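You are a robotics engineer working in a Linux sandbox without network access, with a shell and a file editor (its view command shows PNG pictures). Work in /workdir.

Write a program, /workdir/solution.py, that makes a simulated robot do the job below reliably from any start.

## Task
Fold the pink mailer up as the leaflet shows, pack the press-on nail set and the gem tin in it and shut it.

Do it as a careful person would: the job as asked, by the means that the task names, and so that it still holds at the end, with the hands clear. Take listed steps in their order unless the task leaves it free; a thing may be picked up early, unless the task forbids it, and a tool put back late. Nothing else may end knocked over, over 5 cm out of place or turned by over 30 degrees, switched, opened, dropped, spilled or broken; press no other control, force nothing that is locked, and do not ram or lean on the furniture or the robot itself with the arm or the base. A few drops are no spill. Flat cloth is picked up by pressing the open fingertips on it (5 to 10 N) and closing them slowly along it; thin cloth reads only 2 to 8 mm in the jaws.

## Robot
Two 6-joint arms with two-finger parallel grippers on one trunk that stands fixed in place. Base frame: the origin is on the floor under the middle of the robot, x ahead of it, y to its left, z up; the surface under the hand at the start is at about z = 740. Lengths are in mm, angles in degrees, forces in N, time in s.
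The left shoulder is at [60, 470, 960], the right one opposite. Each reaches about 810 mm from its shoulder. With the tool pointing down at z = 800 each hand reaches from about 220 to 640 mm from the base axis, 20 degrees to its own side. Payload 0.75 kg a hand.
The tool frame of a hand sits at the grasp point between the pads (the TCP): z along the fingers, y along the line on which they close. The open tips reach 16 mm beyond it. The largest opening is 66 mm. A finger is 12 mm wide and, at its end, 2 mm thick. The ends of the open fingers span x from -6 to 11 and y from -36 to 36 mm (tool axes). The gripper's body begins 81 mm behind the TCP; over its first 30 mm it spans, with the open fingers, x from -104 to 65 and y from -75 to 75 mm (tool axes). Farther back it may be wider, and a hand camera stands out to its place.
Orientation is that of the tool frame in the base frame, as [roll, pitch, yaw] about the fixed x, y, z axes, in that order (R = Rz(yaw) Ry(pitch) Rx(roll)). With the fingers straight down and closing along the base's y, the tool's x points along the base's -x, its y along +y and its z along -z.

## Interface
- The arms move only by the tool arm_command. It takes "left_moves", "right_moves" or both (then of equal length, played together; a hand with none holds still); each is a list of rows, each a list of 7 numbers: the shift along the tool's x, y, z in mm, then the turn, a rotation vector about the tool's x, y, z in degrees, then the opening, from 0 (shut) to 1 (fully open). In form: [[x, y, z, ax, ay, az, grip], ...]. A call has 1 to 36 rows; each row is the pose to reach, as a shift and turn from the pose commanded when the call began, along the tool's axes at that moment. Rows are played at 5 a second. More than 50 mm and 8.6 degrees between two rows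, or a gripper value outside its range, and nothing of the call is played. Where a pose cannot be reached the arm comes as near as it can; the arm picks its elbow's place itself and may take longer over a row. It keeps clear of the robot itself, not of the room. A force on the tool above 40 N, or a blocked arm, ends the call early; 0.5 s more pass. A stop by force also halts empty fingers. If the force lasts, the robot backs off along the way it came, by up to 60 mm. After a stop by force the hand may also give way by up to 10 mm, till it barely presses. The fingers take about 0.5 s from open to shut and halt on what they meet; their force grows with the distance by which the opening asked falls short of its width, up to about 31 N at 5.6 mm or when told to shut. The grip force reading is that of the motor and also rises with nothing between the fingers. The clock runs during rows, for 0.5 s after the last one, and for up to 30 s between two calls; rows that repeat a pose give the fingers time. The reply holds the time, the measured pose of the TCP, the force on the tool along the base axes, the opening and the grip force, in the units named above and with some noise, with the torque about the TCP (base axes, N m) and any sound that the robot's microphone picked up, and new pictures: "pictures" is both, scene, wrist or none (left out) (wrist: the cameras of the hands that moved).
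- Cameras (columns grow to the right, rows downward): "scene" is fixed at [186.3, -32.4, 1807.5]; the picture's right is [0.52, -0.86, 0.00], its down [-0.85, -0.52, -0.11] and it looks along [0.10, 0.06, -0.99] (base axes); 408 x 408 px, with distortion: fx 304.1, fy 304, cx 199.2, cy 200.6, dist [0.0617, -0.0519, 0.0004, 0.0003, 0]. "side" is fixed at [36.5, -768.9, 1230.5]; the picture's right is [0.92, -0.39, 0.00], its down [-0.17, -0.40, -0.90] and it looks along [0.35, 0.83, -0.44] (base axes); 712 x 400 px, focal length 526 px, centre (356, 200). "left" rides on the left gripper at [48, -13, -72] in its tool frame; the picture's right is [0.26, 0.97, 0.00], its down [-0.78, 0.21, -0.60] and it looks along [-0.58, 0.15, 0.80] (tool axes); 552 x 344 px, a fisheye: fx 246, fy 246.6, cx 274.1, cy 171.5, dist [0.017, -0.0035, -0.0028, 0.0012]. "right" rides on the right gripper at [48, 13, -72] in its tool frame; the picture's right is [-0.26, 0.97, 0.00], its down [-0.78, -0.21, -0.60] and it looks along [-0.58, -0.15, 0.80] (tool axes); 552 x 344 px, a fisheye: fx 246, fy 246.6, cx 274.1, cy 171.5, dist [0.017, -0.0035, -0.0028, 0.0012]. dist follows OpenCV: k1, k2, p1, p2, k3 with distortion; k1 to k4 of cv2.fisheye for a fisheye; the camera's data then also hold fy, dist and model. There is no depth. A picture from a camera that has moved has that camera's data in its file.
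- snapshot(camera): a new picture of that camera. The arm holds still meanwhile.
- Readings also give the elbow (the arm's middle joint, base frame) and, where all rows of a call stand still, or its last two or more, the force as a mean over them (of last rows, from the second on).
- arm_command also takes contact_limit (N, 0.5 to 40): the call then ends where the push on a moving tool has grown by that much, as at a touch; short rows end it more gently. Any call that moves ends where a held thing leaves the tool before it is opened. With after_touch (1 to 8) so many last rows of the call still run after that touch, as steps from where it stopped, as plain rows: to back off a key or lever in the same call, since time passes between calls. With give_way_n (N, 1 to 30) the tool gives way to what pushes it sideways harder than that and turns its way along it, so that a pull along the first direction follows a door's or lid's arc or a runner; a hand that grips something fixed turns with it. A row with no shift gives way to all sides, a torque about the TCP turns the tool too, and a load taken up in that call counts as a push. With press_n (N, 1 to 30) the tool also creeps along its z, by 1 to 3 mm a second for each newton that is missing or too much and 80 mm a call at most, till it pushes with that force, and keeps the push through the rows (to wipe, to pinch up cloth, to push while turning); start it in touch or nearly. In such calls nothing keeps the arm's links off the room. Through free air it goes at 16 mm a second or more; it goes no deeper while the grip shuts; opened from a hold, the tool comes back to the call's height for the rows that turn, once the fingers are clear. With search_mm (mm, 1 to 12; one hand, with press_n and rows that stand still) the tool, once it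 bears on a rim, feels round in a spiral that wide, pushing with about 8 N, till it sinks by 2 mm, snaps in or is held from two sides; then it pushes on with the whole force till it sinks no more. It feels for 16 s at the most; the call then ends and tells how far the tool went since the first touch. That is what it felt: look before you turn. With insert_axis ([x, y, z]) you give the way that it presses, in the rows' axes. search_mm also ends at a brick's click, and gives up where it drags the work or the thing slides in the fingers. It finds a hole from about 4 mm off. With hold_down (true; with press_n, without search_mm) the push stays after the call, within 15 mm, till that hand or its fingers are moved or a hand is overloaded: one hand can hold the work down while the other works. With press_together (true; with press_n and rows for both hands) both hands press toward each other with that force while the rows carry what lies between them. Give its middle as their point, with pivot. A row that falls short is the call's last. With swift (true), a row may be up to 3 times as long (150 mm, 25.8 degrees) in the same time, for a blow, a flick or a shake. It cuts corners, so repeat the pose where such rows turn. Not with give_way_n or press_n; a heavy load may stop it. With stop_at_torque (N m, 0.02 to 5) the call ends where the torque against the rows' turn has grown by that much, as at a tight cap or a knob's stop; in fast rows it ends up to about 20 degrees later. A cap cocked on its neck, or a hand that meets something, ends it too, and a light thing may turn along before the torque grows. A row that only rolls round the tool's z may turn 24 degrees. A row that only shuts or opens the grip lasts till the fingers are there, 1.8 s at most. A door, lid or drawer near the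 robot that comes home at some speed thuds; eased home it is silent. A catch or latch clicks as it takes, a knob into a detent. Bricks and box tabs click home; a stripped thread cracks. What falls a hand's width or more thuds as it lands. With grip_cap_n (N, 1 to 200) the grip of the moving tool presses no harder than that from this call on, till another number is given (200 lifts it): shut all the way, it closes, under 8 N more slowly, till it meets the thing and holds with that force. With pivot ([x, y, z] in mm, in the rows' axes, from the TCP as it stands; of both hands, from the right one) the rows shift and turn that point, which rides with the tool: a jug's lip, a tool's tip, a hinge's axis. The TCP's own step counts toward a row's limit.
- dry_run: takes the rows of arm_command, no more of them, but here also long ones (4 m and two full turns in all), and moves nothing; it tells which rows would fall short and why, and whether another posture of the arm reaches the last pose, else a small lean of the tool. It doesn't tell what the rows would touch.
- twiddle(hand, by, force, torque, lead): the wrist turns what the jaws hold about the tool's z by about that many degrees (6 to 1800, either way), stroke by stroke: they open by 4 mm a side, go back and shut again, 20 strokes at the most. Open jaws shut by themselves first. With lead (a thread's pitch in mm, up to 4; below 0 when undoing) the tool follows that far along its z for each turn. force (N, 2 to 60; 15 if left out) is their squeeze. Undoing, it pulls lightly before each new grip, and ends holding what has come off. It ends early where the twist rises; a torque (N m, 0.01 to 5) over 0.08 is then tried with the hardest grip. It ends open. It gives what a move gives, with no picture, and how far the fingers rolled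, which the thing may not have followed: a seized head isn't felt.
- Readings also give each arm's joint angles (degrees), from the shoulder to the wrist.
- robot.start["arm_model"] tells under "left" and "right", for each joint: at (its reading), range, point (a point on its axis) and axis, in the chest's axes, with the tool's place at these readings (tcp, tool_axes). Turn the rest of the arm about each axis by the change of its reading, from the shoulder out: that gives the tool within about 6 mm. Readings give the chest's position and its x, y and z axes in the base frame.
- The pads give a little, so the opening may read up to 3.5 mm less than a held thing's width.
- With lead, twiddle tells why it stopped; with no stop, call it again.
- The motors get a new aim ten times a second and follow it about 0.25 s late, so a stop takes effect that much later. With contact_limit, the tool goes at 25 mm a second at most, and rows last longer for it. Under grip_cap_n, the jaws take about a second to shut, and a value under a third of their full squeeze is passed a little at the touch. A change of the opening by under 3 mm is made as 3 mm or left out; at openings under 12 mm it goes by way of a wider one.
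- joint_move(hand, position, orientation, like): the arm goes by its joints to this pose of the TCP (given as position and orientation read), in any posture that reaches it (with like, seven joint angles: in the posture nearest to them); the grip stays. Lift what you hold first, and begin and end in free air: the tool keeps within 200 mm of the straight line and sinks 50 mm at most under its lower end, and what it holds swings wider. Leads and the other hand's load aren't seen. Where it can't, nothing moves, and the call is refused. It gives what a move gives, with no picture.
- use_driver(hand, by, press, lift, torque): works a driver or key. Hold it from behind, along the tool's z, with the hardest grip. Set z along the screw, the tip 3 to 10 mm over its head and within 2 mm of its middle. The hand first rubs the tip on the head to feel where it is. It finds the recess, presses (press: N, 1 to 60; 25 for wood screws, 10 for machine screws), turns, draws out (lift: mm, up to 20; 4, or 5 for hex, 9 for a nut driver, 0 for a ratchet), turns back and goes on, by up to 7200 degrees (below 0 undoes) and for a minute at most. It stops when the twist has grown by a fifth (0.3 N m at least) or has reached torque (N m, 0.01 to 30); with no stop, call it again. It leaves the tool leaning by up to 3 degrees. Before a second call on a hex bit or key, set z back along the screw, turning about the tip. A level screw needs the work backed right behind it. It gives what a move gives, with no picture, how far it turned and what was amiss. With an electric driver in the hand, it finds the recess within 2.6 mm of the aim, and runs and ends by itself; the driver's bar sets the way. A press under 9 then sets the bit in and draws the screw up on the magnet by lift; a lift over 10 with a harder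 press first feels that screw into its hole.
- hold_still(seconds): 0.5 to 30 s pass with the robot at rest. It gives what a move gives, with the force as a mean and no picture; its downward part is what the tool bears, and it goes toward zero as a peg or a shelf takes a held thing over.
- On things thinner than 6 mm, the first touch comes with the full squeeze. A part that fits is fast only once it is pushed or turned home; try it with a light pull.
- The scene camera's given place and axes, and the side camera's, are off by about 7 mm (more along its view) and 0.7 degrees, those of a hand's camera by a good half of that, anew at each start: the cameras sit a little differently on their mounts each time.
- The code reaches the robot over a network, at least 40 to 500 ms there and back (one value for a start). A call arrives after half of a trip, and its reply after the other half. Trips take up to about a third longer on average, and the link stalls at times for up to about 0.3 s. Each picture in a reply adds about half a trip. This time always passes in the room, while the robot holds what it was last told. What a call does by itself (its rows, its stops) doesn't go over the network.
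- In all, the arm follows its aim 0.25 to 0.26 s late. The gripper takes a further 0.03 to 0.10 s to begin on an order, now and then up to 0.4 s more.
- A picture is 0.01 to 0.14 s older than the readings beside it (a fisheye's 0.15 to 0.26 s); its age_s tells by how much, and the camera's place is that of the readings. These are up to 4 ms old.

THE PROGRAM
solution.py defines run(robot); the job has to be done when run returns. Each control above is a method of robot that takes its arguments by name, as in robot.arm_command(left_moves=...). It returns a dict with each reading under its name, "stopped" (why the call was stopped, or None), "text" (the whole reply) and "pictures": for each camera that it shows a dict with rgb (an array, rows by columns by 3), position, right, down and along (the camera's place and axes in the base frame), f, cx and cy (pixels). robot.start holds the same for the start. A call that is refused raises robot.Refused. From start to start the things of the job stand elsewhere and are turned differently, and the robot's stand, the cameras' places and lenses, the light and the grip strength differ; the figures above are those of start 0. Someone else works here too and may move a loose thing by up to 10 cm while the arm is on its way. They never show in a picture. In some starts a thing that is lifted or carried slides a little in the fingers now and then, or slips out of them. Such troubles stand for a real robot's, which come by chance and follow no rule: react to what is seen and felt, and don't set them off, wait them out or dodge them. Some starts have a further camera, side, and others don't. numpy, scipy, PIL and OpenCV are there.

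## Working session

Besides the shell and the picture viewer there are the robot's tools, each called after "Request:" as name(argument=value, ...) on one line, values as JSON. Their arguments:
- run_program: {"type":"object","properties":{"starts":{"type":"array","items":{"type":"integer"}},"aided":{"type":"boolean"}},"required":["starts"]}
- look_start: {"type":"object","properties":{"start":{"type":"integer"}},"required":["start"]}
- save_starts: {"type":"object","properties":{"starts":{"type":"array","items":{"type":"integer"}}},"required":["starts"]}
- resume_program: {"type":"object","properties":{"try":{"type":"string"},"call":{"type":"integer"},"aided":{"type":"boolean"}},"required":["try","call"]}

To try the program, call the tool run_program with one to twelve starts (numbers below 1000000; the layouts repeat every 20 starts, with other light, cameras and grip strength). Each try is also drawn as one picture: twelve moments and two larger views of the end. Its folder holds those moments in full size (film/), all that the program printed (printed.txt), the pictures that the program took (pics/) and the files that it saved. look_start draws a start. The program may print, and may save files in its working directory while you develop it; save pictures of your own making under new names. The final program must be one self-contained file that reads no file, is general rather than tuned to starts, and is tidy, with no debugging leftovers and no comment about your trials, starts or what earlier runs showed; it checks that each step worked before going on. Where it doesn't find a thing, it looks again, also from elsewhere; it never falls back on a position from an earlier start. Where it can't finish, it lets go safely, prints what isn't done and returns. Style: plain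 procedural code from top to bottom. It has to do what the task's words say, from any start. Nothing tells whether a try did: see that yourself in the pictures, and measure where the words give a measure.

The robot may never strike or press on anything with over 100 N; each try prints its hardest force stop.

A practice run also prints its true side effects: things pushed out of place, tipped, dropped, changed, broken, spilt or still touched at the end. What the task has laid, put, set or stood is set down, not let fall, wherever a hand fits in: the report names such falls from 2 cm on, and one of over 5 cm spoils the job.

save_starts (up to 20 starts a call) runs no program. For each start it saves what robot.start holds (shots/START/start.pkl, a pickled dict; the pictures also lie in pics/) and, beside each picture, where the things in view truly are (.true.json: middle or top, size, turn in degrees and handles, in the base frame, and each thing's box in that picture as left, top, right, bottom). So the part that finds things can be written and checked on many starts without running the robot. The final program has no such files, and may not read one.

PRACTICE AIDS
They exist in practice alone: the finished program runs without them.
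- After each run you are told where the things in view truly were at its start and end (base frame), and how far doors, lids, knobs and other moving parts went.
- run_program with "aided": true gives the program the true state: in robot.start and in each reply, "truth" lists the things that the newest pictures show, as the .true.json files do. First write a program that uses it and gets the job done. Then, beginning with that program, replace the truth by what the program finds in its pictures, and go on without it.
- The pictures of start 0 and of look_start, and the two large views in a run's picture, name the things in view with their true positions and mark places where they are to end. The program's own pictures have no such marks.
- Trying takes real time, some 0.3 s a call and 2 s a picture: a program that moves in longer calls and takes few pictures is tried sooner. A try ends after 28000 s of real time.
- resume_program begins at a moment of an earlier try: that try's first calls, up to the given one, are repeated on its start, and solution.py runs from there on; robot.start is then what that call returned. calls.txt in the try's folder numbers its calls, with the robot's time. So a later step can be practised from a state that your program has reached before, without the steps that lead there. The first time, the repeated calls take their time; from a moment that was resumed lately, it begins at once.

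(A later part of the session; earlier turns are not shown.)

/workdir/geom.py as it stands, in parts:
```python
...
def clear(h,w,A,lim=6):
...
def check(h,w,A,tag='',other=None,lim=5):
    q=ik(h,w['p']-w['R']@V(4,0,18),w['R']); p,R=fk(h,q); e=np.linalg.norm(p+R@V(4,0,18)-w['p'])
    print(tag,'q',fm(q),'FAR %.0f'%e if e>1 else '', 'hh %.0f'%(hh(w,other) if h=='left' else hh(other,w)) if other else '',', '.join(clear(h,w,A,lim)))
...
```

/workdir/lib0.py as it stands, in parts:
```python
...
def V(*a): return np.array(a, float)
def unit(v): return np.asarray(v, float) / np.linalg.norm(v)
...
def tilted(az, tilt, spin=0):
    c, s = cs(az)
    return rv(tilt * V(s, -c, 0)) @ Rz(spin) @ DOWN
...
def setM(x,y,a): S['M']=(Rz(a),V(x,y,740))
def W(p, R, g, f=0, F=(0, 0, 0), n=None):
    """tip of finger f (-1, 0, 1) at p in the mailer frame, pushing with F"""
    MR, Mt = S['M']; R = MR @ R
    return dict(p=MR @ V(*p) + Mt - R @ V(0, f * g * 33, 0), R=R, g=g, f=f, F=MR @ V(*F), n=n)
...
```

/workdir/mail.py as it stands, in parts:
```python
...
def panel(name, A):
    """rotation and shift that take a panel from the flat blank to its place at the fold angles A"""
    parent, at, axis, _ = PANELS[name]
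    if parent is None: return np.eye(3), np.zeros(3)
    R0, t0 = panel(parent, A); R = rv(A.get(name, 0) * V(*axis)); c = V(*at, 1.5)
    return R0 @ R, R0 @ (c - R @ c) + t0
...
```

```bash
cd /workdir; cat mail.py lib2.py e14.py tail.py
```

```text
# panels: parent, hinge point, hinge axis (positive = folding up), outline in the flat blank
def mirror(pts): return [(x, -y) for x, y in pts]
def both(pts): return pts + mirror(pts[::-1])
PANELS = {'floor': (None, None, None, both([(-51.5, 87), (51.5, 87)])),
          'front': ('floor', (-51.5, 0), (0, 1, 0), both([(-102, 3), (-111, 13), (-111, 84), (-51.5, 84)])),
          'back': ('floor', (51.5, 0), (0, -1, 0), both([(51.5, 84), (110.7, 84)])),
          'lid': ('back', (110.7, 0), (0, -1, 0), both([(110.7, 77), (210, 77)])),
          'tuck': ('lid', (210, 0), (0, -1, 0), both([(210, 72.5), (243, 72.5), (254, 69), (260.5, 60), (263, 50)]))}
for s in (1, -1):
    for name, parent, y, pts in (
            ('fear', 'front', 85, [(-55, 85), (-107.5, 85), (-107.5, 108), (-93, 133), (-55, 133)]),
            ('bear', 'back', 85, [(55, 85), (107.5, 85), (107.5, 108), (93, 133), (55, 133)]),
            ('outer', 'floor', 88.3, [(-52.5, 88.3), (52.5, 88.3), (52.5, 147.2), (-52.5, 147.2)]),
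            ('top', ('outer', s), 147.2, [(-50, 147.2), (50, 147.2), (50, 154.1), (-50, 154.1)]),
            ('inner', ('top', s), 154.1, [(-48.5, 154.1), (48.5, 154.1), (45.5, 212), (-45.5, 212)]),
            ('wing', 'lid', 77, [(112, 77), (113, 82), (123.5, 103), (133, 112.5), (151, 125.3), (160, 127.5), (184.5, 127.5), (201, 82), (202, 77)])):
        PANELS[name, s] = (parent, (0, s * y), (s, 0, 0), pts if s > 0 else mirror(pts))
def panel(name, A):
    """rotation and shift that take a panel from the flat blank to its place at the fold angles A"""
    parent, at, axis, _ = PANELS[name]
    if parent is None: return np.eye(3), np.zeros(3)
    R0, t0 = panel(parent, A); R = rv(A.get(name, 0) * V(*axis)); c = V(*at, 1.5)
    return R0 @ R, R0 @ (c - R @ c) + t0
def on(name, A, p):
    R, t = panel(name, A); return R @ V(*p) + t
def qof(h, a): return joints_for(h, a['p'] - a['R'] @ V(4, 0, 18), a['R'])
def shifted(w, d, **kw): return dict(w, p=w['p'] + S['M'][0] @ V(*d), F=np.zeros(3), n=None, **kw)
def backed(w, d, **kw): return dict(w, p=w['p'] - w['R'][:, 2] * d, F=np.zeros(3), n=None, **kw)
def pushing(w, F, n=None): return dict(w, F=S['M'][0] @ V(*F), n=n)
def swing(h, a, b):
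    """from a to b with the joints turning evenly"""
    qa, qb = qof(h, a), qof(h, b); n = int(np.ceil(abs(qb - qa).max() / 12)) + 1; out = []
    for u in np.arange(1, n + 1) / n:
        p, R = true_of(h, qa + (qb - qa) * u); p = p + R @ V(4, 0, 18); p[2] = max(p[2], min(a['p'][2], b['p'][2]))
        out.append(dict(b, p=p, R=R, g=a['g'] + (b['g'] - a['g']) * u, F=np.zeros(3), n=None))
    return out
def over(h, w, z=90):
    a = S['aim'][h]; a1 = shifted(a, (0, 0, max(0, 740 + z - a['p'][2]))); b1 = shifted(w, (0, 0, max(0, 740 + z - w['p'][2])))
    return [a1] + swing(h, a1, b1) + [w]
def hold(h, x, y, az, tilt=30, F=14, z=60, spin=0):
    w = W((x, y, 3), tilted(az, tilt, spin), 0)
    go(**{h: over(h, shifted(w, (0, 0, 15)), z)}, step=40, astep=8)
    go(**{h: [w, pushing(w, (0, 0, -F))]}, step=15)
def sync():
    look('scene'); m = S['T']['pink mailer']; setM(m['centre'][0], m['centre'][1], m['yaw'] + 90)
def fork(wall, s, a, t, az=0, u=36, w=10, g=0.1, flip=1, n0=0):
    ear = (wall[0] + 'ear', s); k = 1 if wall == 'back' else -1
    z = tilted(-90 * s + s * az, t)[:, 2]; d = panel(wall, {wall: a})[0].T @ -z
    A = {wall: a, ear: np.degrees(np.arctan2(d[2], s * d[1]))}; n = panel(ear, A)[0][:, 2] * -s * flip
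    return W(on(ear, A, (k * (51.5 + u), s * (85 + w), 1.5 + n0)), np.c_[np.cross(n, z), n, z], g), A
def lift_edge(h, x, s, hinge, r, top, t=15, F=8, spin=0, tag=''):
    R = tilted(-90 * s, t, spin); f = s if spin == 0 else -s
    def arc(a, r, F): c, sn = cs(a); return W((x, s * (hinge + r * c), 1 + r * sn), R, 1, f, F=(0, -s * F * c, -F * sn))
    go(**{h: over(h, W((x, s * (hinge + r + 12), 15), R, 1, f), 50)}, step=40, astep=8)
    go(**{h: [W((x, s * (hinge + r + 12), 1), R, 1, f, F=(0, 0, -3)), W((x, s * (hinge + r), 1), R, 1, f, F=(0, 0, -3)), W((x, s * (hinge + r), 1), R, 1, f, F=(0, -s * F, -1))]}, step=6)
    go(**{h: [arc(a, r, F) for a in range(5, top + 1, 5)]}, step=5); look(h); st(tag + ' lifted', [h])
    go(**{h: [arc(top, r, 0), arc(top - 10, r + 15, 0)]}, step=10); look(h); st(tag + ' left', [h])
def shove(wall, s, a, t, az, spin, u=42, L=14, gap=0):
    """shut fingers behind the wall, their flank on its side edge"""
    k = 1 if wall == 'back' else -1
    R = tilted(-s * (90 + az), t, -s * spin); Rw, tw = panel(wall, {wall: a}); d = Rw.T @ -R[:, 2]
    m = unit(V(0, 0, -1) + d * d[2]); p = V(k * (51.5 + u), s * 85, 0) - d * L + m * (4.5 + 0.4 * L + gap)
    if p[2] > -5 - gap: p[2] = -5 - gap
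    return W(Rw @ p + tw, R, 0)
def drag(x,y):
    RL=tilted(-90,20,0); RR=tilted(90,20,0)
    go(left=[W((20,75,25),RL,0)],right=[W((20,-75,25),RR,0)])
    go(left=[W((20,75,3),RL,0,F=(0,0,-4))],right=[W((20,-75,3),RR,0,F=(0,0,-4))],step=15)
    setM(x,y,0)
    go(left=[W((20,75,3),RL,0,F=(0,0,-4))],right=[W((20,-75,3),RR,0,F=(0,0,-4))],step=8)
    go(left=[W((20,75,40),RL,0)],right=[W((20,-75,40),RR,0)],step=15); sync(); st('dragged')
def lift(h, name, edge, R, f, top, F=8, A={}, z=50):
    """edge: point on the free edge of a flat flap"""
    _, at, axis, _ = PANELS[name]; out = np.cross((0, 0, 1), axis)
    def arc(a, r=0, F=0, dn=0):
        Rp, t = panel(name, {**A, name: a}); return W(Rp @ (V(*edge, 1) + out * r) + t, R, 1, f, F=-F * Rp @ out - V(0, 0, dn))
    go(**{h: over(h, shifted(arc(0, 12), (0, 0, 14)), z)}, step=40, astep=8)
    go(**{h: [arc(0, 12, 0, 3), arc(0, 0, 0, 3), arc(0, 0, F, 1)]}, step=6)
    go(**{h: [arc(a, 0, F) for a in range(5, top + 1, 5)]}, step=5); look(h); st(str(name) + ' lifted', [h])
    go(**{h: [arc(top), arc(top - 10, 15)]}, step=10); look(h); st(str(name) + ' left', [h])
def other(h): return 'left' if h == 'right' else 'right'
def lift(h, name, edge, R, f, top, F=9, A={}, z=50, dbg=0, up=0):
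    """edge: point on the free edge of a flat flap"""
    _, at, axis, _ = PANELS[name]; out = np.cross(axis, (0, 0, 1)) * -1; o = other(h); H = S['aim'][o]
    def arc(a, r=0, F=0, dn=0):
        Rp, t = panel(name, {**A, name: a}); return W(Rp @ (V(*edge, 1) + out * r) + t, R, 1, f, F=-F * Rp @ out + (up * Rp[:, 2] if a and F else 0) - V(0, 0, dn))
    def both(ws, **kw):
        ws = [dict(w, n=1) for w in steps(h, ws, kw.pop('step'), 6)]
        go(**{h: ws, o: [dict(H, F=H['F'] - 0.7 * w['F'] * V(1, 1, 0), n=1) for w in ws]})
    go(**{h: over(h, shifted(arc(0, 12), (0, 0, 14)), z)}, step=40, astep=8)
    go(**{h: [arc(0, 12, 0, 5), arc(0, 0, 0, 5)]}, step=6)
    if dbg: look(h, 'scene'); st('edge', [h])
    both([arc(0, 0, F, 3)], step=6)
    if dbg: look(h, 'scene'); st('push', [h])
    for part in ((2, 5), (10, 15), range(20, top + 1, 5)) if dbg else ([2, *range(5, top + 1, 5)],):
        both([arc(a, 0, F) for a in part], step=5); look(h, 'scene'); st(str(name) + ' lifted', [h])
    both([arc(top), arc(top - 10, 15)], step=10); look(h, 'scene'); st(str(name) + ' left', [h])
def under(wall, a, y=None, g=1):
    k = 1 if wall == 'back' else -1
    Rw, t = panel(wall, {wall: a}); p = V(k * 96, -(y or np.interp(a, [0, 10, 30], [92, 88, 76])), np.interp(a, [0, 10, 30, 90, 150], [3, 1, -8, -7, -6]))
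    return W(Rw @ p + t, tilted(90, 55), g, -1, F=Rw[:, 2] * 3 * (a > 0))
def calm(w): return dict(w, F=np.zeros(3))
def fork(wall, a, g=0.1, F=3.7, u=40, w=10, t=47):
    ear = (wall[0] + 'ear', -1); k = 1 if wall == 'back' else -1
    z = tilted(90, t)[:, 2]; Rw = panel(wall, {wall: a})[0]; d = Rw.T @ -z
    A = {wall: a, ear: np.degrees(np.arctan2(d[2], -d[1]))}; n = panel(ear, A)[0][:, 2]
    return W(on(ear, A, (k * (51.5 + u), -85 - w, 1.5)), np.c_[np.cross(n, z), n, z], g, F=Rw[:, 2] * F * (a > 0))
def pry(wall, top):
    k = 1 if wall == 'back' else -1; R = fork(wall, 0)['R']
    go(right=[W((k * 91, -150, 18), R, 0.7, -1), W((k * 91, -142, 4), R, 0.7, -1), W((k * 91, -102, 4), R, 0.7, -1), dict(fork(wall, 0), n=4)], step=10); look('right', 'side'); st('fork', ['right'])
    last = 0
    for a in (25, top):
        go(right=[fork(wall, b) for b in np.linspace(last, a, 6)[1:]]); look('side', 'scene'); st('a%d %.1f %.1f' % (a, S['r']['right_opening'], S['r']['right_finger_force']), ['right']); last = a
    go(right=[calm(fork(wall, top, 0.4)), calm(fork(wall, top * 0.45, 0.5))]); look('side', 'scene'); st('open', ['right'])
def main(robot):
    init(robot); setM(347,48,8.2)
    drag(376,-5); drag(374,0)
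    go(right=[W((-50,-160,60),tilted(90,15),1)])
    hold('left',24,35,-90,20,F=24,spin=180,z=110); sync(); st('hold')
    lift('right',('fear',-1),(-80,-133),tilted(90,15),-1,55,F=7)
    sync(); pry('front',62); sync()
    go(right=[calm(under('front',14,100)),calm(under('front',14,76))],step=10); look('right','side'); st('under',['right'])
    last=14
    for a in (60,90,130,160):
        go(right=[under('front',b,76) for b in np.linspace(last,a,4)[1:]],step=8); look('right','side'); st('to %d'%a,['right']); last=a
    go(right=[calm(under('front',b)) for b in range(150,60,-15)],step=12); look('right','side','scene'); st('back',['right'])
    go(right=[calm(under('front',70,150))],step=20)
    go(right=over('right',W((78,-170,70),tilted(90,15),1),90),step=40,astep=8)
    sync()
    lift('right',('bear',-1),(80,-133),tilted(90,15),-1,55,F=7)
    sync(); pry('back',72)
    go(right=[backed(S['aim']['right'],70)],step=15); look('right','side','scene'); st('out',['right'])
    hold('left',-10,142,-90,40,z=110,F=16); sync(); st('hold')
    def tk(a,y=-60,F=0.8): return W(on('tuck',{'back':a},(225,y,-12)),tilted(np.interp(a,[20,150],[85,105]),np.interp(a,[20,45],[56,66]),90),0,F=panel('back',{'back':a})[0][:,2]*F)
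    go(right=over('right',tk(20,-150,0),120),step=40,astep=8)
    go(right=[tk(20,-60,0)],step=15); look('right','side'); st('under',['right'])
    last=20
    for a in (45,70,100,130,150):
        go(right=[tk(b) for b in np.linspace(last,a,4)[1:]],step=15); look('scene','side'); st('to %d'%a,['right']); last=a
    go(right=[tk(b,F=0) for b in range(140,65,-10)]+[tk(70,-150,0)],step=20); look('right','side','scene'); st('back',['right'])
def run(robot):
    import traceback
    try: main(robot)
    except Exception: log(traceback.format_exc())
    dump()
```

```bash
cd /workdir; cat vw.py; cat runs/014*/log.txt | grep -v WARN | cut -c1-170; python vw.py 14 side,right 42-57
```

```text
import sys; from tools import *
def crop(p,c,half,size):
    uv=project(p,np.array(c,float)); d=np.linalg.norm(np.array(c)-p['position']); h=half*p['f']/d
    Mx=np.array([[2*h/size,0,uv[0]-h],[0,2*h/size,uv[1]-h*0.75]])
    return cv2.warpAffine(p['rgb'],Mx,(size,int(size*0.75)),flags=cv2.INTER_CUBIC|cv2.WARP_INVERSE_MAP)
if __name__=='__main__':
    n=int(sys.argv[1]); cams=sys.argv[2].split(','); lo,hi=map(int,sys.argv[3].split('-')); cols=int(sys.argv[4]) if len(sys.argv)>4 else 3
    L=rlog(n); ims=[]
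    for i,c,p in pics(n,cams):
        k=L[i][1]['n']
        if lo<=k<=hi:
            t=L[i][1]['M'][1]
            im=crop(p,t+[0,0,50],170 if c=='side' else 230,400) if c in('side','scene') else cv2.resize(p['rgb'],(400,249),interpolation=cv2.INTER_AREA)
            ims.append(lab(im,'%d %s'%(k,c)))
    sheet(ims,cols,'v/a.png')
5 dragged L(28 63 35)e(-2 2 -5)F(1 1 -6) R(19 -92 36)e(-3 -3 -4)F(4 4 -6) |  | (369 8 741) -87.0 
10 dragged L(21 73 37)e(-1 1 -3)F(1 -0 -6) R(17 -79 37)e(-2 -2 -3)F(5 6 -5) |  | (373 2 741) -89.0 
15 hold L(24 38 4)e(-0 2 1)F(2 -1 26) R(-50 -160 60)e(0 -1 -0)F(4 3 -4) |  | (373 1 741) -89.0 
21 ('fear', -1) lifted R(-79 -114 40)e(1 -1 -1)F(1 -6 -2) | rfe=53 | (373 1 741) -89.0 
24 ('fear', -1) left R(-79 -130 47)e(1 -0 1)F(5 8 -5) | rfe=25 | (373 1 741) -89.0 
28 fork R(-91 -92 9)e(1 1 1)F(1 2 4) | rfe=36 | (373 1 741) -89.0 
31 a25 7.5 1.6 R(-86 -95 23)e(-1 -2 -1)F(-2 -1 -11) | fw=10 rfe=49 | (372 2 741) -89.0 
34 a62 9.6 11.1 R(-69 -100 32)e(-2 -6 -7)F(-6 -5 -12) | fw=34 rfe=41 | (372 3 742) -90.0 
37 open R(-83 -93 26)e(1 -1 1)F(1 1 3) | fw=14 rfe=28 | (372 3 741) -91.0 
41 under R(-93 -81 8)e(3 -4 -2)F(-5 -8 3) | fw=17 rfe=33 | (372 3 741) -91.0 
44 to 60 R(-85 -82 26)e(-3 -5 -10)F(-5 -3 -14) | fw=47 rfe=44 | (373 3 742) -90.0 
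47 to 90 R(-62 -83 37)e(-2 -6 -9)F(-7 -5 -8) | fw=81 rfe=39 | (374 2 742) -89.0 
50 to 130 R(-34 -82 38)e(-5 -6 -3)F(-19 -21 15) | fw=94 rfe=39 | (385 5 741) -84.0 
53 to 160 R(-19 -80 24)e(-7 -4 -0)F(-20 -20 17) | fw=94 rfe=37 | (394 8 741) -78.0 
57 back R(-71 -76 43)e(1 -0 1)F(6 4 -6) | fw=53 rfe=28 | (394 8 741) -78.0 
66 ('bear', -1) lifted R(79 -121 33)e(-0 -8 -8)F(-14 -13 4) | fw=53 rfe=28 rbe=46 | (393 8 741) -78.0 
69 ('bear', -1) left R(79 -131 40)e(-0 -1 -6)F(18 10 -4) | fw=53 rfe=28 rbe=23 | (393 7 741) -78.0 
73 fork R(91 -93 4)e(-1 -1 -4)F(15 4 -8) | fw=53 rfe=28 rbe=33 | (393 7 741) -78.0 
76 a25 6.7 1.6 R(85 -96 18)e(0 -3 -6)F(17 3 -11) | fw=53 bw=8 rfe=28 rbe=49 | (393 7 741) -78.0 
79 a72 10.1 13.9 R(62 -105 31)e(1 -11 -9)F(16 -0 -8) | fw=53 bw=46 rfe=28 rbe=35 | (393 7 741) -78.0 
82 open R(80 -91 27)e(-2 1 -1)F(-13 -3 5) | fw=53 bw=17 rfe=28 rbe=29 | (393 7 741) -78.0 
86 out R(80 -145 72)e(-2 -1 -4)F(14 4 -5) | fw=53 bw=17 rfe=28 rbe=28 | (393 7 741) -78.0 
90 hold L(-0 136 4)e(1 -1 1)F(-3 4 20) R(88 -151 74)e(-3 -2 -2)F(8 2 -5) | fw=53 bw=17 rfe=28 rbe=28 | (383 10 741) -78.0 
STOPPED 91 None ['right hand out of reach, approached as far as the arm can: row 14 (row 14: joint 2 at its end (1 is at the shoulder); short by 6.0 mm and 6.0 degrees)']
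STOPPED 92 None ['right hand out of reach, approached as far as the arm can: row 1 (row 1: joint 2 at its end (1 is at the shoulder); short by 9.0 mm and 1.0 degrees)']
94 under R(189 -152 114)e(0 0 0)F(3 -1 2) | fw=53 bw=17 rfe=28 rbe=28 | (383 10 741) -78.0 
STOPPED 95 None ['right hand out of reach, approached as far as the arm can: row 1 (row 1: joint 2 at its end (1 is at the shoulder); short by 10.0 mm and 1.0 degrees)']
97 to 45 R(188 -142 113)e(0 0 0)F(-1 -0 3) | fw=53 bw=17 rfe=28 rbe=28 | (383 10 741) -78.0 
STOPPED 98 None ['right hand out of reach, approached as far as the arm can: row 3 (row 3: joint 2 at its end (1 is at the shoulder); short by 7.0 mm and 1.0 degrees)']
100 to 70 R(173 -105 114)e(0 0 0)F(-18 -4 3) | fw=53 bw=17 rfe=28 rbe=28 | (383 10 741) -78.0 
103 to 100 R(31 -58 169)e(-4 2 -5)F(14 4 -5) | fw=53 bw=17 rfe=28 rbe=28 | (383 10 741) -78.0 
106 to 130 R(-52 -58 141)e(-3 2 -2)F(8 3 -4) | fw=53 bw=17 rfe=28 rbe=28 | (383 10 741) -78.0 
109 to 150 R(-95 -58 98)e(-3 2 -2)F(2 -0 4) | fw=53 bw=17 rfe=28 rbe=28 | (383 10 741) -78.0 
113 back R(120 -150 154)e(-3 -0 -6)F(16 2 -5) | fw=53 bw=17 rfe=28 rbe=28 | (383 10 741) -78.0 
```

View /workdir/v/a.png

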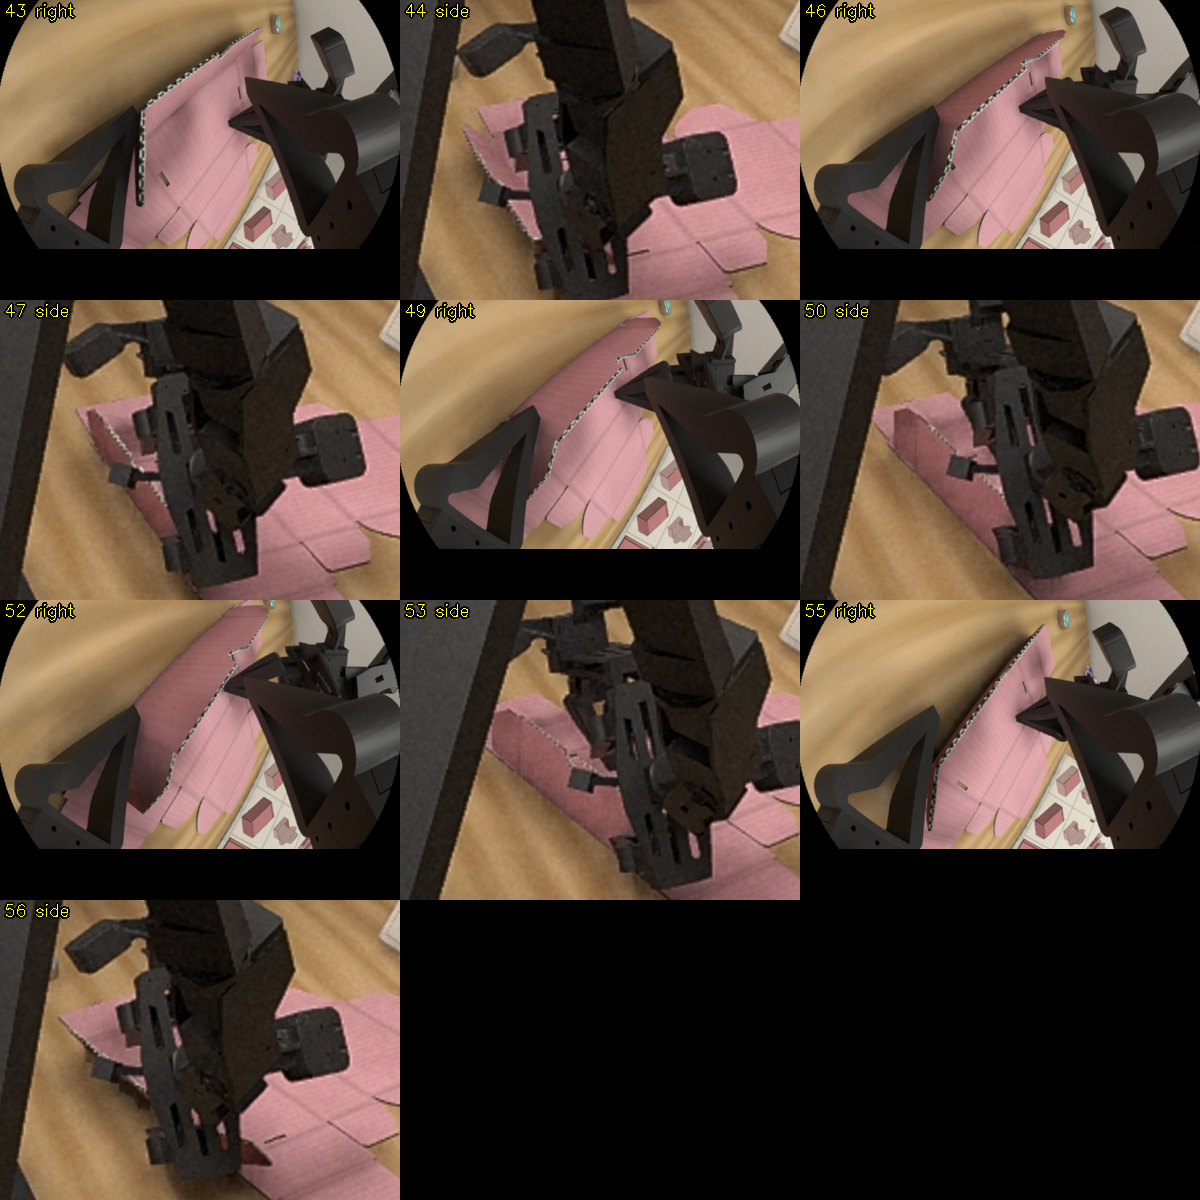

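```bash
cd /workdir; cat runs/010*/log.txt | grep -v WARN | cut -c1-170; cat e10.py; cat geom.py; cat p1.py
```

```text
5 dragged L(22 63 37)e(-0 1 -3)F(1 -1 -5) R(14 -92 35)e(-3 -4 -5)F(2 3 -5) |  | (360 7 741) -88.0 
10 dragged L(23 74 38)e(3 2 -2)F(2 -3 -6) R(16 -80 37)e(-4 -2 -3)F(5 5 -4) |  | (360 3 741) -90.0 
14 hold L(76 61 5)e(2 -1 2)F(-2 2 17) R(57 -159 57)e(-2 -1 -3)F(7 5 -3) |  | (361 1 742) -90.0 
18 bear lifted R(78 -120 33)e(-0 -4 -5)F(-3 -9 0) | rbe=44 | (362 2 742) -90.0 
20 bear left R(78 -134 38)e(0 -0 -4)F(11 9 -4) | rbe=19 | (362 1 742) -90.0 
24 hold L(-70 59 4)e(1 0 1)F(-2 2 14) R(-62 -171 63)e(-1 0 3)F(5 4 -3) | rbe=19 | (359 3 742) -89.0 
28 fear lifted R(-77 -119 35)e(0 -3 -3)F(-2 -9 -1) | rfe=44 rbe=19 | (359 3 742) -89.0 
30 fear left R(-77 -134 42)e(0 -1 1)F(5 7 -4) | rfe=19 rbe=19 | (359 3 742) -89.0 
35 hold L(-11 137 4)e(2 -2 1)F(-5 3 17) R(-61 -171 72)e(-3 0 2)F(4 4 -3) | rfe=19 rbe=19 | (357 4 742) -89.0 
36 before R(88 -146 5)e(1 2 2)F(-7 -3 4) | rfe=19 rbe=19 | (357 4 742) -89.0 
39 under R(88 -102 3)e(1 0 0)F(-8 -7 4) | rfe=19 rbe=30 | (357 4 742) -89.0 
42 fork R(89 -89 10)e(1 3 1)F(2 -0 2) | low=2 lfe=2 lbe=2 rfe=19 rbe=32 | (357 5 745) -89.0 2
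45 a20 R(82 -90 20)e(-1 2 -0)F(9 5 -7) | low=4 lfe=4 lbe=4 rfe=19 rbe=35 | (357 5 748) -89.0 4
48 a45 R(73 -92 32)e(0 2 1)F(9 7 -8) | bw=14 low=6 lfe=6 lbe=5 rfe=19 rbe=29 | (355 4 751) -90.0 6
51 a70 R(62 -94 37)e(0 1 1)F(6 5 -5) | bw=44 low=5 lfe=4 rfe=19 rbe=20 | (356 4 750) -90.0 5
54 a90 R(53 -96 38)e(2 -1 0)F(9 4 -7) | bw=68 low=5 lfe=4 lbe=-4 rfe=19 rbe=10 | (356 4 750) -90.0 5
57 a115 R(45 -97 37)e(6 -3 1)F(10 4 -7) | bw=96 low=5 lfe=5 lbe=-6 rfe=19 rbe=-5 | (355 4 749) -90.0 5
60 a140 R(36 -100 28)e(8 -7 -1)F(9 2 -6) | bw=119 low=2 lfe=2 lbe=-2 rfe=19 rbe=-24 | (351 3 745) -92.0 3
63 a155 R(30 -100 21)e(8 -8 -2)F(7 1 -6) | bw=129 rfe=19 rbe=-35 | (348 2 742) -93.0 
STOPPED 64 stopped in row 7 (right hand): the held thing left the tool; the commanded pose is now the measured one []
66 a120 R(35 -96 34)e(0 0 0)F(-0 -0 -0) | bw=101 rfe=19 rbe=-14 | (351 2 742) -92.0 
STOPPED 67 stopped in row 5 (right hand): the held thing left the tool; the commanded pose is now the measured one []
69 a90 R(47 -94 38)e(0 0 0)F(-3 -1 -0) | bw=84 rfe=19 rbe=-5 | (353 3 744) -91.0 1
72 a80 R(55 -95 37)e(-2 0 0)F(-7 -2 4) | bw=73 rfe=19 rbe=-3 | (353 3 743) -91.0 1
76 out R(54 -140 68)e(-2 -1 -0)F(6 3 -7) | bw=73 rfe=19 rbe=-6 | (352 2 741) -92.0 
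def drag(x,y):
    RL=tilted(-90,20,0); RR=tilted(90,20,0)
    go(left=[W((20,75,25),RL,0)],right=[W((20,-75,25),RR,0)])
    go(left=[W((20,75,3),RL,0,F=(0,0,-4))],right=[W((20,-75,3),RR,0,F=(0,0,-4))],step=15)
    setM(x,y,0)
    go(left=[W((20,75,3),RL,0,F=(0,0,-4))],right=[W((20,-75,3),RR,0,F=(0,0,-4))],step=8)
    go(left=[W((20,75,40),RL,0)],right=[W((20,-75,40),RR,0)],step=15); sync(); st('dragged')
def run(robot):
    init(robot); setM(347,48,8.2)
    drag(360,-5); drag(360,0)
    go(right=[W((60,-160,60),tilted(90,15),1)])
    hold('left',75,60,-70); sync(); st('hold')
    lift_edge('right',78,-1,85,48,50,tag='bear')
    go(right=over('right',W((-60,-170,60),tilted(90,15),1),60))
    hold('left',-75,60,-80); sync(); st('hold')
    lift_edge('right',-78,-1,85,48,50,tag='fear')
    go(right=[W((-60,-170,70),tilted(90,15),1)])
    hold('left',-15,140,-90,42); sync(); look('side'); st('hold')
    w0,A=fork('back',-1,0,45,flip=-1)
    R=w0['R']; f=1
    go(right=over('right',W((87,-148,3),R,0.6,f),100),step=40,astep=8); st('before',['right'])
    go(right=[W((87,-103,3),R,0.6,f)],step=8); look('right','side'); st('under',['right'])
    go(right=[w0],step=4); look('right','side'); st('fork',['right'])
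    for a in (20,45,70,90,115,140,155,120,90,80):
        last=S.get('a',0); S['a']=a
        go(right=[fork('back',-1,b,np.interp(b,[20,70,115,155],[46,55,54,45]),flip=-1)[0] for b in np.linspace(last,a,int(abs(a-last)/5)+1)[1:]],astep=8); look('side','scene'); st('a%d'%a,['right'])
    go(right=[dict(S['aim']['right'],g=0.3),backed(S['aim']['right'],55,g=0.3)],step=10); look('right','side','scene'); st('out',['right'])
    dump()
exec(open('/workdir/lib0.py').read()); exec(open('/workdir/mail.py').read())
import cv2
def boxpts(x,y,z,d=6):
    g=[np.linspace(a,b,max(2,int((b-a)/d)+1)) for a,b in (x,y,z)]
    P=np.stack(np.meshgrid(*g,indexing='ij'),-1).reshape(-1,3)
    return P[(np.isin(P[:,0],x))|(np.isin(P[:,1],y))|(np.isin(P[:,2],z))]
def fingerpts():
    o=[]
    for z in np.r_[np.arange(18,-10,-3),np.arange(-12,-72,-5)]:
        x0=np.interp(-z,[-18,45,72],[-1,-32,-30]); x1=np.interp(-z,[-18,45,72],[9,27,22]); t=np.interp(-z,[-18,30,50,72],[4,22,27,30])
        o.append(boxpts((x0,x1),(0,t),(z,z+1e-3),5))
    P=np.vstack(o); 
    k=[]
    for z in np.unique(P[:,2].round(1)):
        Q=P[P[:,2].round(1)==z]; k.append(Q[(Q[:,0]==Q[:,0].min())|(Q[:,0]==Q[:,0].max())|(Q[:,1]==0)|(Q[:,1]==Q[:,1].max())])
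    return np.unique(np.vstack(k).round(1),axis=0)
FP=fingerpts()
BODY={'rail':boxpts((-30,20),(-77,77),(-96,-70)),'d405':boxpts((-104,-30),(-21,21),(-125,-86)),'motor':boxpts((-30,30),(-25,25),(-200,-96),10)}
def handpts(h,p,R,g):
    """p: point between the tips"""
    tcp=p-R@V(4,0,18); o=dict(BODY); o['eye']=boxpts((20,62),tuple(SG[h]*13+np.array([-14,14.])),(-87,-66))
    for f in (1,-1):
        P=FP*[1,f,1]+[0,f*g*33,0]; o['tip%+d'%f]=P[P[:,2]>8]; o['fin%+d'%f]=P[P[:,2]<=8]
    return {k:v@R.T+tcp for k,v in o.items()}
def polyd(P,poly):
    a=np.array(poly,float); b=np.roll(a,-1,0); e=b-a; w=P[:,None]-a[None]
    t=np.clip((w*e).sum(-1)/(e*e).sum(-1),0,1); d=np.linalg.norm(w-t[...,None]*e,axis=-1).min(1)
    c=((a[:,1]>P[:,None,1])!=(b[:,1]>P[:,None,1]))&(P[:,None,0]<a[:,0]+(P[:,None,1]-a[:,1])*e[:,0]/np.where(e[:,1]==0,1e-9,e[:,1]))
    return np.where(c.sum(1)%2==1,0,d)
def pname(n): return n if isinstance(n,str) else n[0]+'RL'[n[1]>0]
def clear(h,w,A,lim=6):
    MR,Mt=S['M']; H=handpts(h,w['p'],w['R'],w['g']); out=[]
    for k,P in H.items():
        z=P[:,2].min()-740
        if z<lim and k[:3]!='tip' and k[:3]!='fin' or z<-1.5: out.append('%s/table %.0f'%(k,z))
        d=np.hypot(np.maximum(P[:,0]-184,0),np.maximum(P[:,2]-833,0)).min()
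        if d<15: out.append('%s/stand %.0f'%(k,d))
        Q=(P-Mt)@MR
        for n in PANELS:
            R,t=panel(n,A); L=(Q-t)@R-[0,0,1.5]; m=abs(L[:,2])<lim+2
            if m.any():
                d=np.hypot(polyd(L[m,:2],PANELS[n][3]),np.maximum(abs(L[m,2])-1.5,0)).min()
                if d<lim: out.append('%s/%s %.0f'%(k,pname(n),d))
    return out
def hh(wl,wr):
    from scipy.spatial import cKDTree
    a=np.vstack(list(handpts('left',wl['p'],wl['R'],wl['g']).values())); b=np.vstack(list(handpts('right',wr['p'],wr['R'],wr['g']).values()))
    return cKDTree(a).query(b)[0].min()
def check(h,w,A,tag='',other=None,lim=5):
    q=ik(h,w['p']-w['R']@V(4,0,18),w['R']); p,R=fk(h,q); e=np.linalg.norm(p+R@V(4,0,18)-w['p'])
    print(tag,'q',fm(q),'FAR %.0f'%e if e>1 else '', 'hh %.0f'%(hh(w,other) if h=='left' else hh(other,w)) if other else '',', '.join(clear(h,w,A,lim)))
def draw(items,A,size=330,span=520):
    """three views"""
    MR,Mt=S['M']; ims=[]
    for ax,c in (((1,0),(0,20)),((1,2),(0,120)),((0,2),(20,120))):
        im=np.full((size,size,3),255,np.uint8); k=size/span
        def px(P): return np.c_[size/2+(P[:,ax[0]]-c[0])*k*(-1 if ax[0]==1 else 1),size/2-(P[:,ax[1]]-c[1])*k].round().astype(np.int32)
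        for h,w in items:
            for n,P in handpts(h,w['p'],w['R'],w['g']).items(): cv2.polylines(im,[cv2.convexHull(px((P-Mt)@MR))],True,(0,0,200) if h=='left' else (0,120,0),1)
        for n in PANELS:
            R,t=panel(n,A); P=np.c_[np.array(PANELS[n][3]),np.full(len(PANELS[n][3]),1.5)]@R.T+t; cv2.polylines(im,[px(P)],True,(230,60,140),1)
        ims.append(im)
    return np.hstack(ims)
from geom import *
exec(open('lib2.py').read())
setM(370,0,0)
hw=W((20,35,3),tilted(-60,20,180),0)
for wall in ('front','back'):
  for a in (0,30,50,70):
    A={'front':85,wall:a,(wall[0]+'ear',-1):np.degrees(np.arctan2(np.cos(np.radians(47))*np.cos(np.radians(a)),np.sin(np.radians(47))))}
    check('right',fork(wall,a),A,'a%d'%a,hw); check('left',hw,A,'   ')
for a in (20,60,90,120,155):
    A={'front':a,('fear',-1):np.interp(a,[0,90],[35,22])}
    check('right',under('front',a),A,'a%d'%a,hw); check('left',hw,A,'   ')
check('right',W((-80,-133,1),tilted(90,15),1,-1),{},'lift',hw)
for a in (20,45,70,90,120,150):
    A={'front':85,'back':a,('bear',-1):22,('fear',-1):22}
    check('right',W(on('tuck',A,(225,-60,-12)),tilted(np.interp(a,[20,150],[85,105]),np.interp(a,[20,45],[56,66]),90),0),A,'a%d'%a)
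```

```bash
cd /workdir; cat > lib3.py <<'EOF'
def fork(wall, a, flip=1, gap=None, F=3.7, deep=None, t=None, roll=None):
    """outer finger behind the wall where the ear hangs on it, inner finger before the ear"""
    k = 1 if wall == 'back' else -1
    t = t or np.interp(a, [0, 60, 110, 155], [47, 50, 50, 45])
    gap = gap or np.interp(a, [0, 30, 105, 125], [9, 13, 13, 50])
    deep = np.interp(a, [0, 20, 60, 120], [-8, 4, 8, 10]) if deep is None else deep
    z = tilted(90, t)[:, 2]; Rw, tw = panel(wall, {wall: a})
    n = panel(wall, {wall: min(a, 100) if roll is None else roll})[0][:, 2]; n = unit(n - z * (n @ z))
    p = Rw @ V(k * 94, -85, 0) + tw; d = z * deep
    if a > 90: d = d - Rw[:, 2] * (d @ Rw[:, 2])
    y = n * flip
    return W(p + d, np.c_[np.cross(y, z), y, z], gap / 66, -flip, F=Rw[:, 2] * F * (a > 0))
EOF
cat > p1.py <<'EOF'
from geom import *
exec(open('lib2.py').read()); exec(open('lib3.py').read())
setM(370,0,0)
hw=W((22,35,3),tilted(-90,20,180),0)
hf=W((10,142,3),tilted(-90,40,0),0)
for wall in ('front','back'):
 for flip in (1,-1):
  print(wall,flip)
  for a in (0,20,50,70,90,110,130,155):
    t=np.interp(a, [0, 60, 110, 155], [47, 50, 50, 45])
    A={wall:a,(wall[0]+'ear',-1):max(0,np.degrees(np.arctan2(np.cos(np.radians(t))*np.cos(np.radians(a)),np.sin(np.radians(t)))))}
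    H=hw if wall=='front' or a<60 else hf
    check('right',fork(wall,a,flip),A,'a%d'%a,H,lim=3)
    if flip==1: print('     ',clear('left',H,A,4))
EOF
python p1.py
```

```text
front 1
a0 q (45 33 128 117 35 -66)  hh 105 tip-1/fearR 0, fin-1/fearR 0
      ['tip+1/floor 0', 'tip-1/floor 0']
a20 q (46 33 126 116 35 -38)  hh 100 tip-1/front 1, tip-1/fearR 0, fin-1/fearR 0
      ['tip+1/floor 0', 'tip-1/floor 0']
a50 q (43 31 125 112 36 -3)  hh 102 fin+1/fearR 3, tip-1/front 0, tip-1/fearR 0, fin-1/front 0, fin-1/fearR 0
      ['tip+1/floor 0', 'tip-1/floor 0']
a70 q (42 31 123 108 37 16)  hh 96 tip-1/front 0, tip-1/fearR 1, fin-1/front 0, fin-1/fearR 0
      ['tip+1/floor 0', 'tip-1/floor 0']
a90 q (40 32 121 105 37 35)  hh 96 tip-1/front 0, tip-1/fearR 0, fin-1/front 0, fin-1/fearR 0
      ['tip+1/floor 0', 'tip-1/floor 0']
a110 q (38 34 118 101 38 45)  hh 99 tip-1/front 0, tip-1/fearR 0, fin-1/fearR 1
      ['tip+1/floor 0', 'tip-1/floor 0']
a130 q (37 36 113 93 37 52)  hh 97 tip-1/front 0, tip-1/fearR 0, fin-1/fearR 1
      ['tip+1/floor 0', 'tip-1/floor 0', 'fin-1/front 2']
a155 q (36 38 109 87 35 57)  hh 92 tip-1/front 0, tip-1/fearR 0, fin-1/fearR 1
      ['tip+1/floor 0', 'fin+1/front 2', 'tip-1/floor 0', 'fin-1/front 0']
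front -1
a0 q (46 32 129 119 35 113)  hh 114 d405/stand 0, tip+1/fearR 0, fin+1/fearR 0
a20 q (47 32 127 118 35 141)  hh 100 d405/stand 10, tip+1/front 0, tip+1/fearR 0, fin+1/fearR 0
a50 q (44 30 125 112 36 178)  hh 98 tip+1/front 0, tip+1/fearR 0, fin+1/front 0, fin+1/fearR 0
a70 q (43 30 123 108 36 -162)  hh 91 tip+1/front 0, tip+1/fearR 0, fin+1/front 0, fin+1/fearR 0
a90 q (41 31 121 103 37 -143)  hh 91 tip+1/front 0, tip+1/fearR 0, fin+1/front 0, fin+1/fearR 0
a110 q (39 33 117 100 37 -133)  hh 93 tip+1/front 0, tip+1/fearR 0, fin+1/fearR 2
a130 q (37 35 112 91 36 -126)  hh 92 tip+1/front 0, tip+1/fearR 0, fin+1/fearR 2
a155 q (37 37 108 85 35 -120)  hh 84 tip+1/front 0, tip+1/fearR 0, fin+1/fearR 3
back 1
a0 q (29 48 90 72 42 -28)  hh 101 tip-1/bearR 0, fin-1/bearR 0
      ['tip+1/floor 0', 'tip-1/floor 0']
a20 q (30 47 90 74 42 -54)  hh 93 tip-1/back 0, tip-1/bearR 0, fin-1/bearR 0
      ['tip+1/floor 0', 'tip-1/floor 0']
a50 q (31 43 95 77 42 -88)  hh 88 tip-1/back 0, tip-1/bearR 0, fin-1/back 0, fin-1/bearR 0, fin-1/wingR 0
      ['tip+1/floor 0', 'tip-1/floor 0']
a70 q (32 41 99 80 42 -108)  hh 218 rail/wingR 0, tip-1/back 0, tip-1/bearR 0, fin-1/back 0, fin-1/bearR 0, fin-1/wingR 0
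      ['tip+1/outerL 0', 'tip+1/topL 0', 'tip+1/innerL 2', 'fin+1/innerL 4', 'tip-1/outerL 0', 'tip-1/topL 4']
a90 q (33 39 102 83 41 -126)  hh 218 rail/wingR 0, tip-1/back 0, tip-1/bearR 0, fin-1/back 0, fin-1/bearR 0, fin-1/wingR 0
      ['tip+1/outerL 0', 'tip+1/topL 0', 'tip+1/innerL 2', 'fin+1/innerL 4', 'tip-1/outerL 0', 'tip-1/topL 4']
a110 q (34 38 106 87 40 -137)  hh 218 rail/wingR 0, fin+1/wingR 0, tip-1/back 0, tip-1/bearR 0, fin-1/bearR 2
      ['tip+1/outerL 0', 'tip+1/topL 0', 'tip+1/innerL 2', 'fin+1/innerL 4', 'tip-1/outerL 0', 'tip-1/topL 4']
a130 q (36 36 111 90 37 -139)  hh 216 rail/wingR 2, fin+1/wingR 0, tip-1/back 0, tip-1/bearR 0, fin-1/bearR 2
      ['tip+1/outerL 0', 'tip+1/topL 0', 'tip+1/innerL 2', 'fin+1/innerL 4', 'tip-1/outerL 0', 'tip-1/topL 4']
a155 q (38 36 112 90 34 -138)  hh 214 fin+1/wingR 0, tip-1/back 0, tip-1/bearR 0, fin-1/bearR 3
      ['tip+1/outerL 0', 'tip+1/topL 0', 'tip+1/innerL 2', 'fin+1/innerL 4', 'tip-1/outerL 0', 'tip-1/topL 4']
back -1
a0 q (29 47 92 74 42 150)  hh 96 tip+1/bearR 0, fin+1/bearR 0
a20 q (30 46 92 76 42 124)  hh 93 tip+1/back 1, tip+1/bearR 0, fin+1/bearR 0
a50 q (30 43 96 79 42 89)  hh 92 tip+1/back 0, tip+1/bearR 0, fin+1/back 0, fin+1/bearR 0, fin+1/wingR 0, fin-1/bearR 3
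a70 q (31 41 100 81 42 70)  hh 218 eye/wingR 0, tip+1/back 0, tip+1/bearR 1, fin+1/back 0, fin+1/bearR 0, fin+1/wingR 0
a90 q (32 40 103 84 41 52)  hh 218 eye/wingR 0, tip+1/back 0, tip+1/bearR 0, fin+1/back 0, fin+1/bearR 0, fin+1/wingR 0
a110 q (33 39 106 88 40 41)  hh 218 tip+1/back 0, tip+1/bearR 0, fin+1/bearR 1, fin-1/wingR 0
a130 q (36 37 111 91 37 39)  hh 216 tip+1/back 0, tip+1/bearR 0, fin+1/bearR 1, fin-1/wingR 0
a155 q (38 37 112 91 34 40)  hh 214 tip+1/back 0, tip+1/bearR 0, fin+1/bearR 1, fin-1/wingR 0
```

```bash
cd /workdir; cat > lib3.py <<'EOF'
def fork(wall, a, gap=None, F=1, deep=None):
    """outer finger behind the wall where the ear hangs on it, inner finger before the ear"""
    k = 1 if wall == 'back' else -1
    t = np.interp(a, [0, 50, 120, 160], [47, 58, 58, 50] if k > 0 else [47, 50, 48, 42]); u = 33 if k > 0 else 42
    gap = gap or np.interp(a, [0, 30, 110, 150], [9, 13, 13, 20])
    deep = np.interp(a, [0, 20, 60, 120], [-8, 3, 8, 10]) if deep is None else deep
    z = tilted(90, t)[:, 2]; Rw, tw = panel(wall, {wall: a})
    n = panel(wall, {wall: min(a, 50 + a * 0.5)})[0][:, 2]; n = unit(n - z * (n @ z))
    p = Rw @ V(k * (51.5 + u), -85, 0) + tw; d = z * deep
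    if a > 90: d = d - Rw[:, 2] * (d @ Rw[:, 2])
    return W(p + d, np.c_[np.cross(n, z), n, z], gap / 66, -1, F=Rw[:, 2] * F * 160 / u * min(1, a / 10))
EOF
cat > p1.py <<'EOF'
from geom import *
exec(open('lib2.py').read()); exec(open('lib3.py').read())
setM(370,0,0)
hw=W((22,35,3),tilted(-90,20,180),0)
hf=W((10,142,3),tilted(-90,40,0),0)
for wall in ('front','back'):
  for a in (0,20,35,50,70,90,110,130,145,160):
    w=fork(wall,a); d=panel(wall,{wall:a})[0].T@-w['R'][:,2]
    A={wall:a,(wall[0]+'ear',-1):np.degrees(np.arctan2(d[2],-d[1]))+4}
    H=hw if wall=='front' or a<60 else hf
    check('right',w,A,'a%d'%a,H,lim=4)
EOF
python p1.py
```

```text
a0 q (45 33 128 117 35 -66)  hh 105 fin+1/fearR 3, tip-1/fearR 0, fin-1/fearR 1
a20 q (45 33 126 116 36 -38)  hh 101 fin+1/fearR 0, tip-1/front 0, tip-1/fearR 0, fin-1/fearR 0
a35 q (44 32 126 114 36 -20)  hh 100 fin+1/fearR 0, tip-1/front 0, tip-1/fearR 0, fin-1/front 3, fin-1/fearR 0
a50 q (43 32 125 112 37 -4)  hh 103 fin+1/fearR 0, tip-1/front 0, tip-1/fearR 0, fin-1/front 0, fin-1/fearR 0
a70 q (42 31 123 107 36 17)  hh 96 fin+1/fearR 2, tip-1/front 0, tip-1/fearR 1, fin-1/front 0, fin-1/fearR 0
a90 q (41 32 121 103 36 37)  hh 96 tip-1/front 0, tip-1/fearR 0, fin-1/front 0, fin-1/fearR 0
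a110 q (39 33 119 100 36 51)  hh 99 tip-1/front 0, tip-1/fearR 0, fin-1/front 3, fin-1/fearR 0
a130 q (39 34 116 95 35 62)  hh 96 fin+1/front 4, tip-1/front 0, tip-1/fearR 0, fin-1/fearR 0
a145 q (38 35 113 90 33 72)  hh 94 fin+1/front 3, tip-1/front 0, tip-1/fearR 0, fin-1/fearR 0
a160 q (38 36 111 85 32 82)  hh 93 tip+1/front 3, tip+1/outerR 3, tip-1/front 0, tip-1/fearR 0, fin-1/fearR 0
a0 q (29 47 92 74 42 -30)  hh 98 fin+1/bearR 3, tip-1/bearR 0, fin-1/bearR 1
a20 q (29 47 93 81 44 -61)  hh 98 fin+1/bearR 3, tip-1/back 0, tip-1/bearR 0, fin-1/bearR 0
a35 q (29 46 95 86 46 -81)  hh 100 fin+1/bearR 3, tip-1/back 0, tip-1/bearR 0, fin-1/back 3, fin-1/bearR 0
a50 q (29 46 98 91 48 -100)  hh 96 fin+1/bearR 3, tip-1/back 0, tip-1/bearR 0, fin-1/back 1, fin-1/bearR 0, fin-1/wingR 2
a70 q (30 44 101 93 48 -120)  hh 217 tip-1/back 0, tip-1/bearR 0, fin-1/back 0, fin-1/bearR 0, fin-1/wingR 0
a90 q (31 43 103 95 47 -140)  hh 217 tip-1/back 0, tip-1/bearR 0, fin-1/back 0, fin-1/bearR 0, fin-1/wingR 0
a110 q (31 43 106 97 47 -155)  hh 217 fin+1/wingR 0, tip-1/back 0, tip-1/bearR 1, fin-1/back 3, fin-1/bearR 1
a130 q (32 42 108 98 45 -164)  hh 215 fin+1/bearR 2, fin+1/wingR 0, tip-1/back 0, tip-1/bearR 0, fin-1/bearR 0
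a145 q (34 41 109 96 42 -168)  hh 214 fin+1/back 4, fin+1/bearR 1, fin+1/wingR 0, tip-1/back 0, tip-1/bearR 0, fin-1/bearR 0
a160 q (35 40 109 94 39 -171)  hh 213 tip+1/floor 0, tip+1/back 2, tip+1/bearR 1, tip+1/outerR 0, fin+1/back 4, fin+1/bearR 0, fin+1/outerR 1, fin+1/wingR 0, tip-1/back 0, tip-1/bearR 0, fin-1/bearR 0
```

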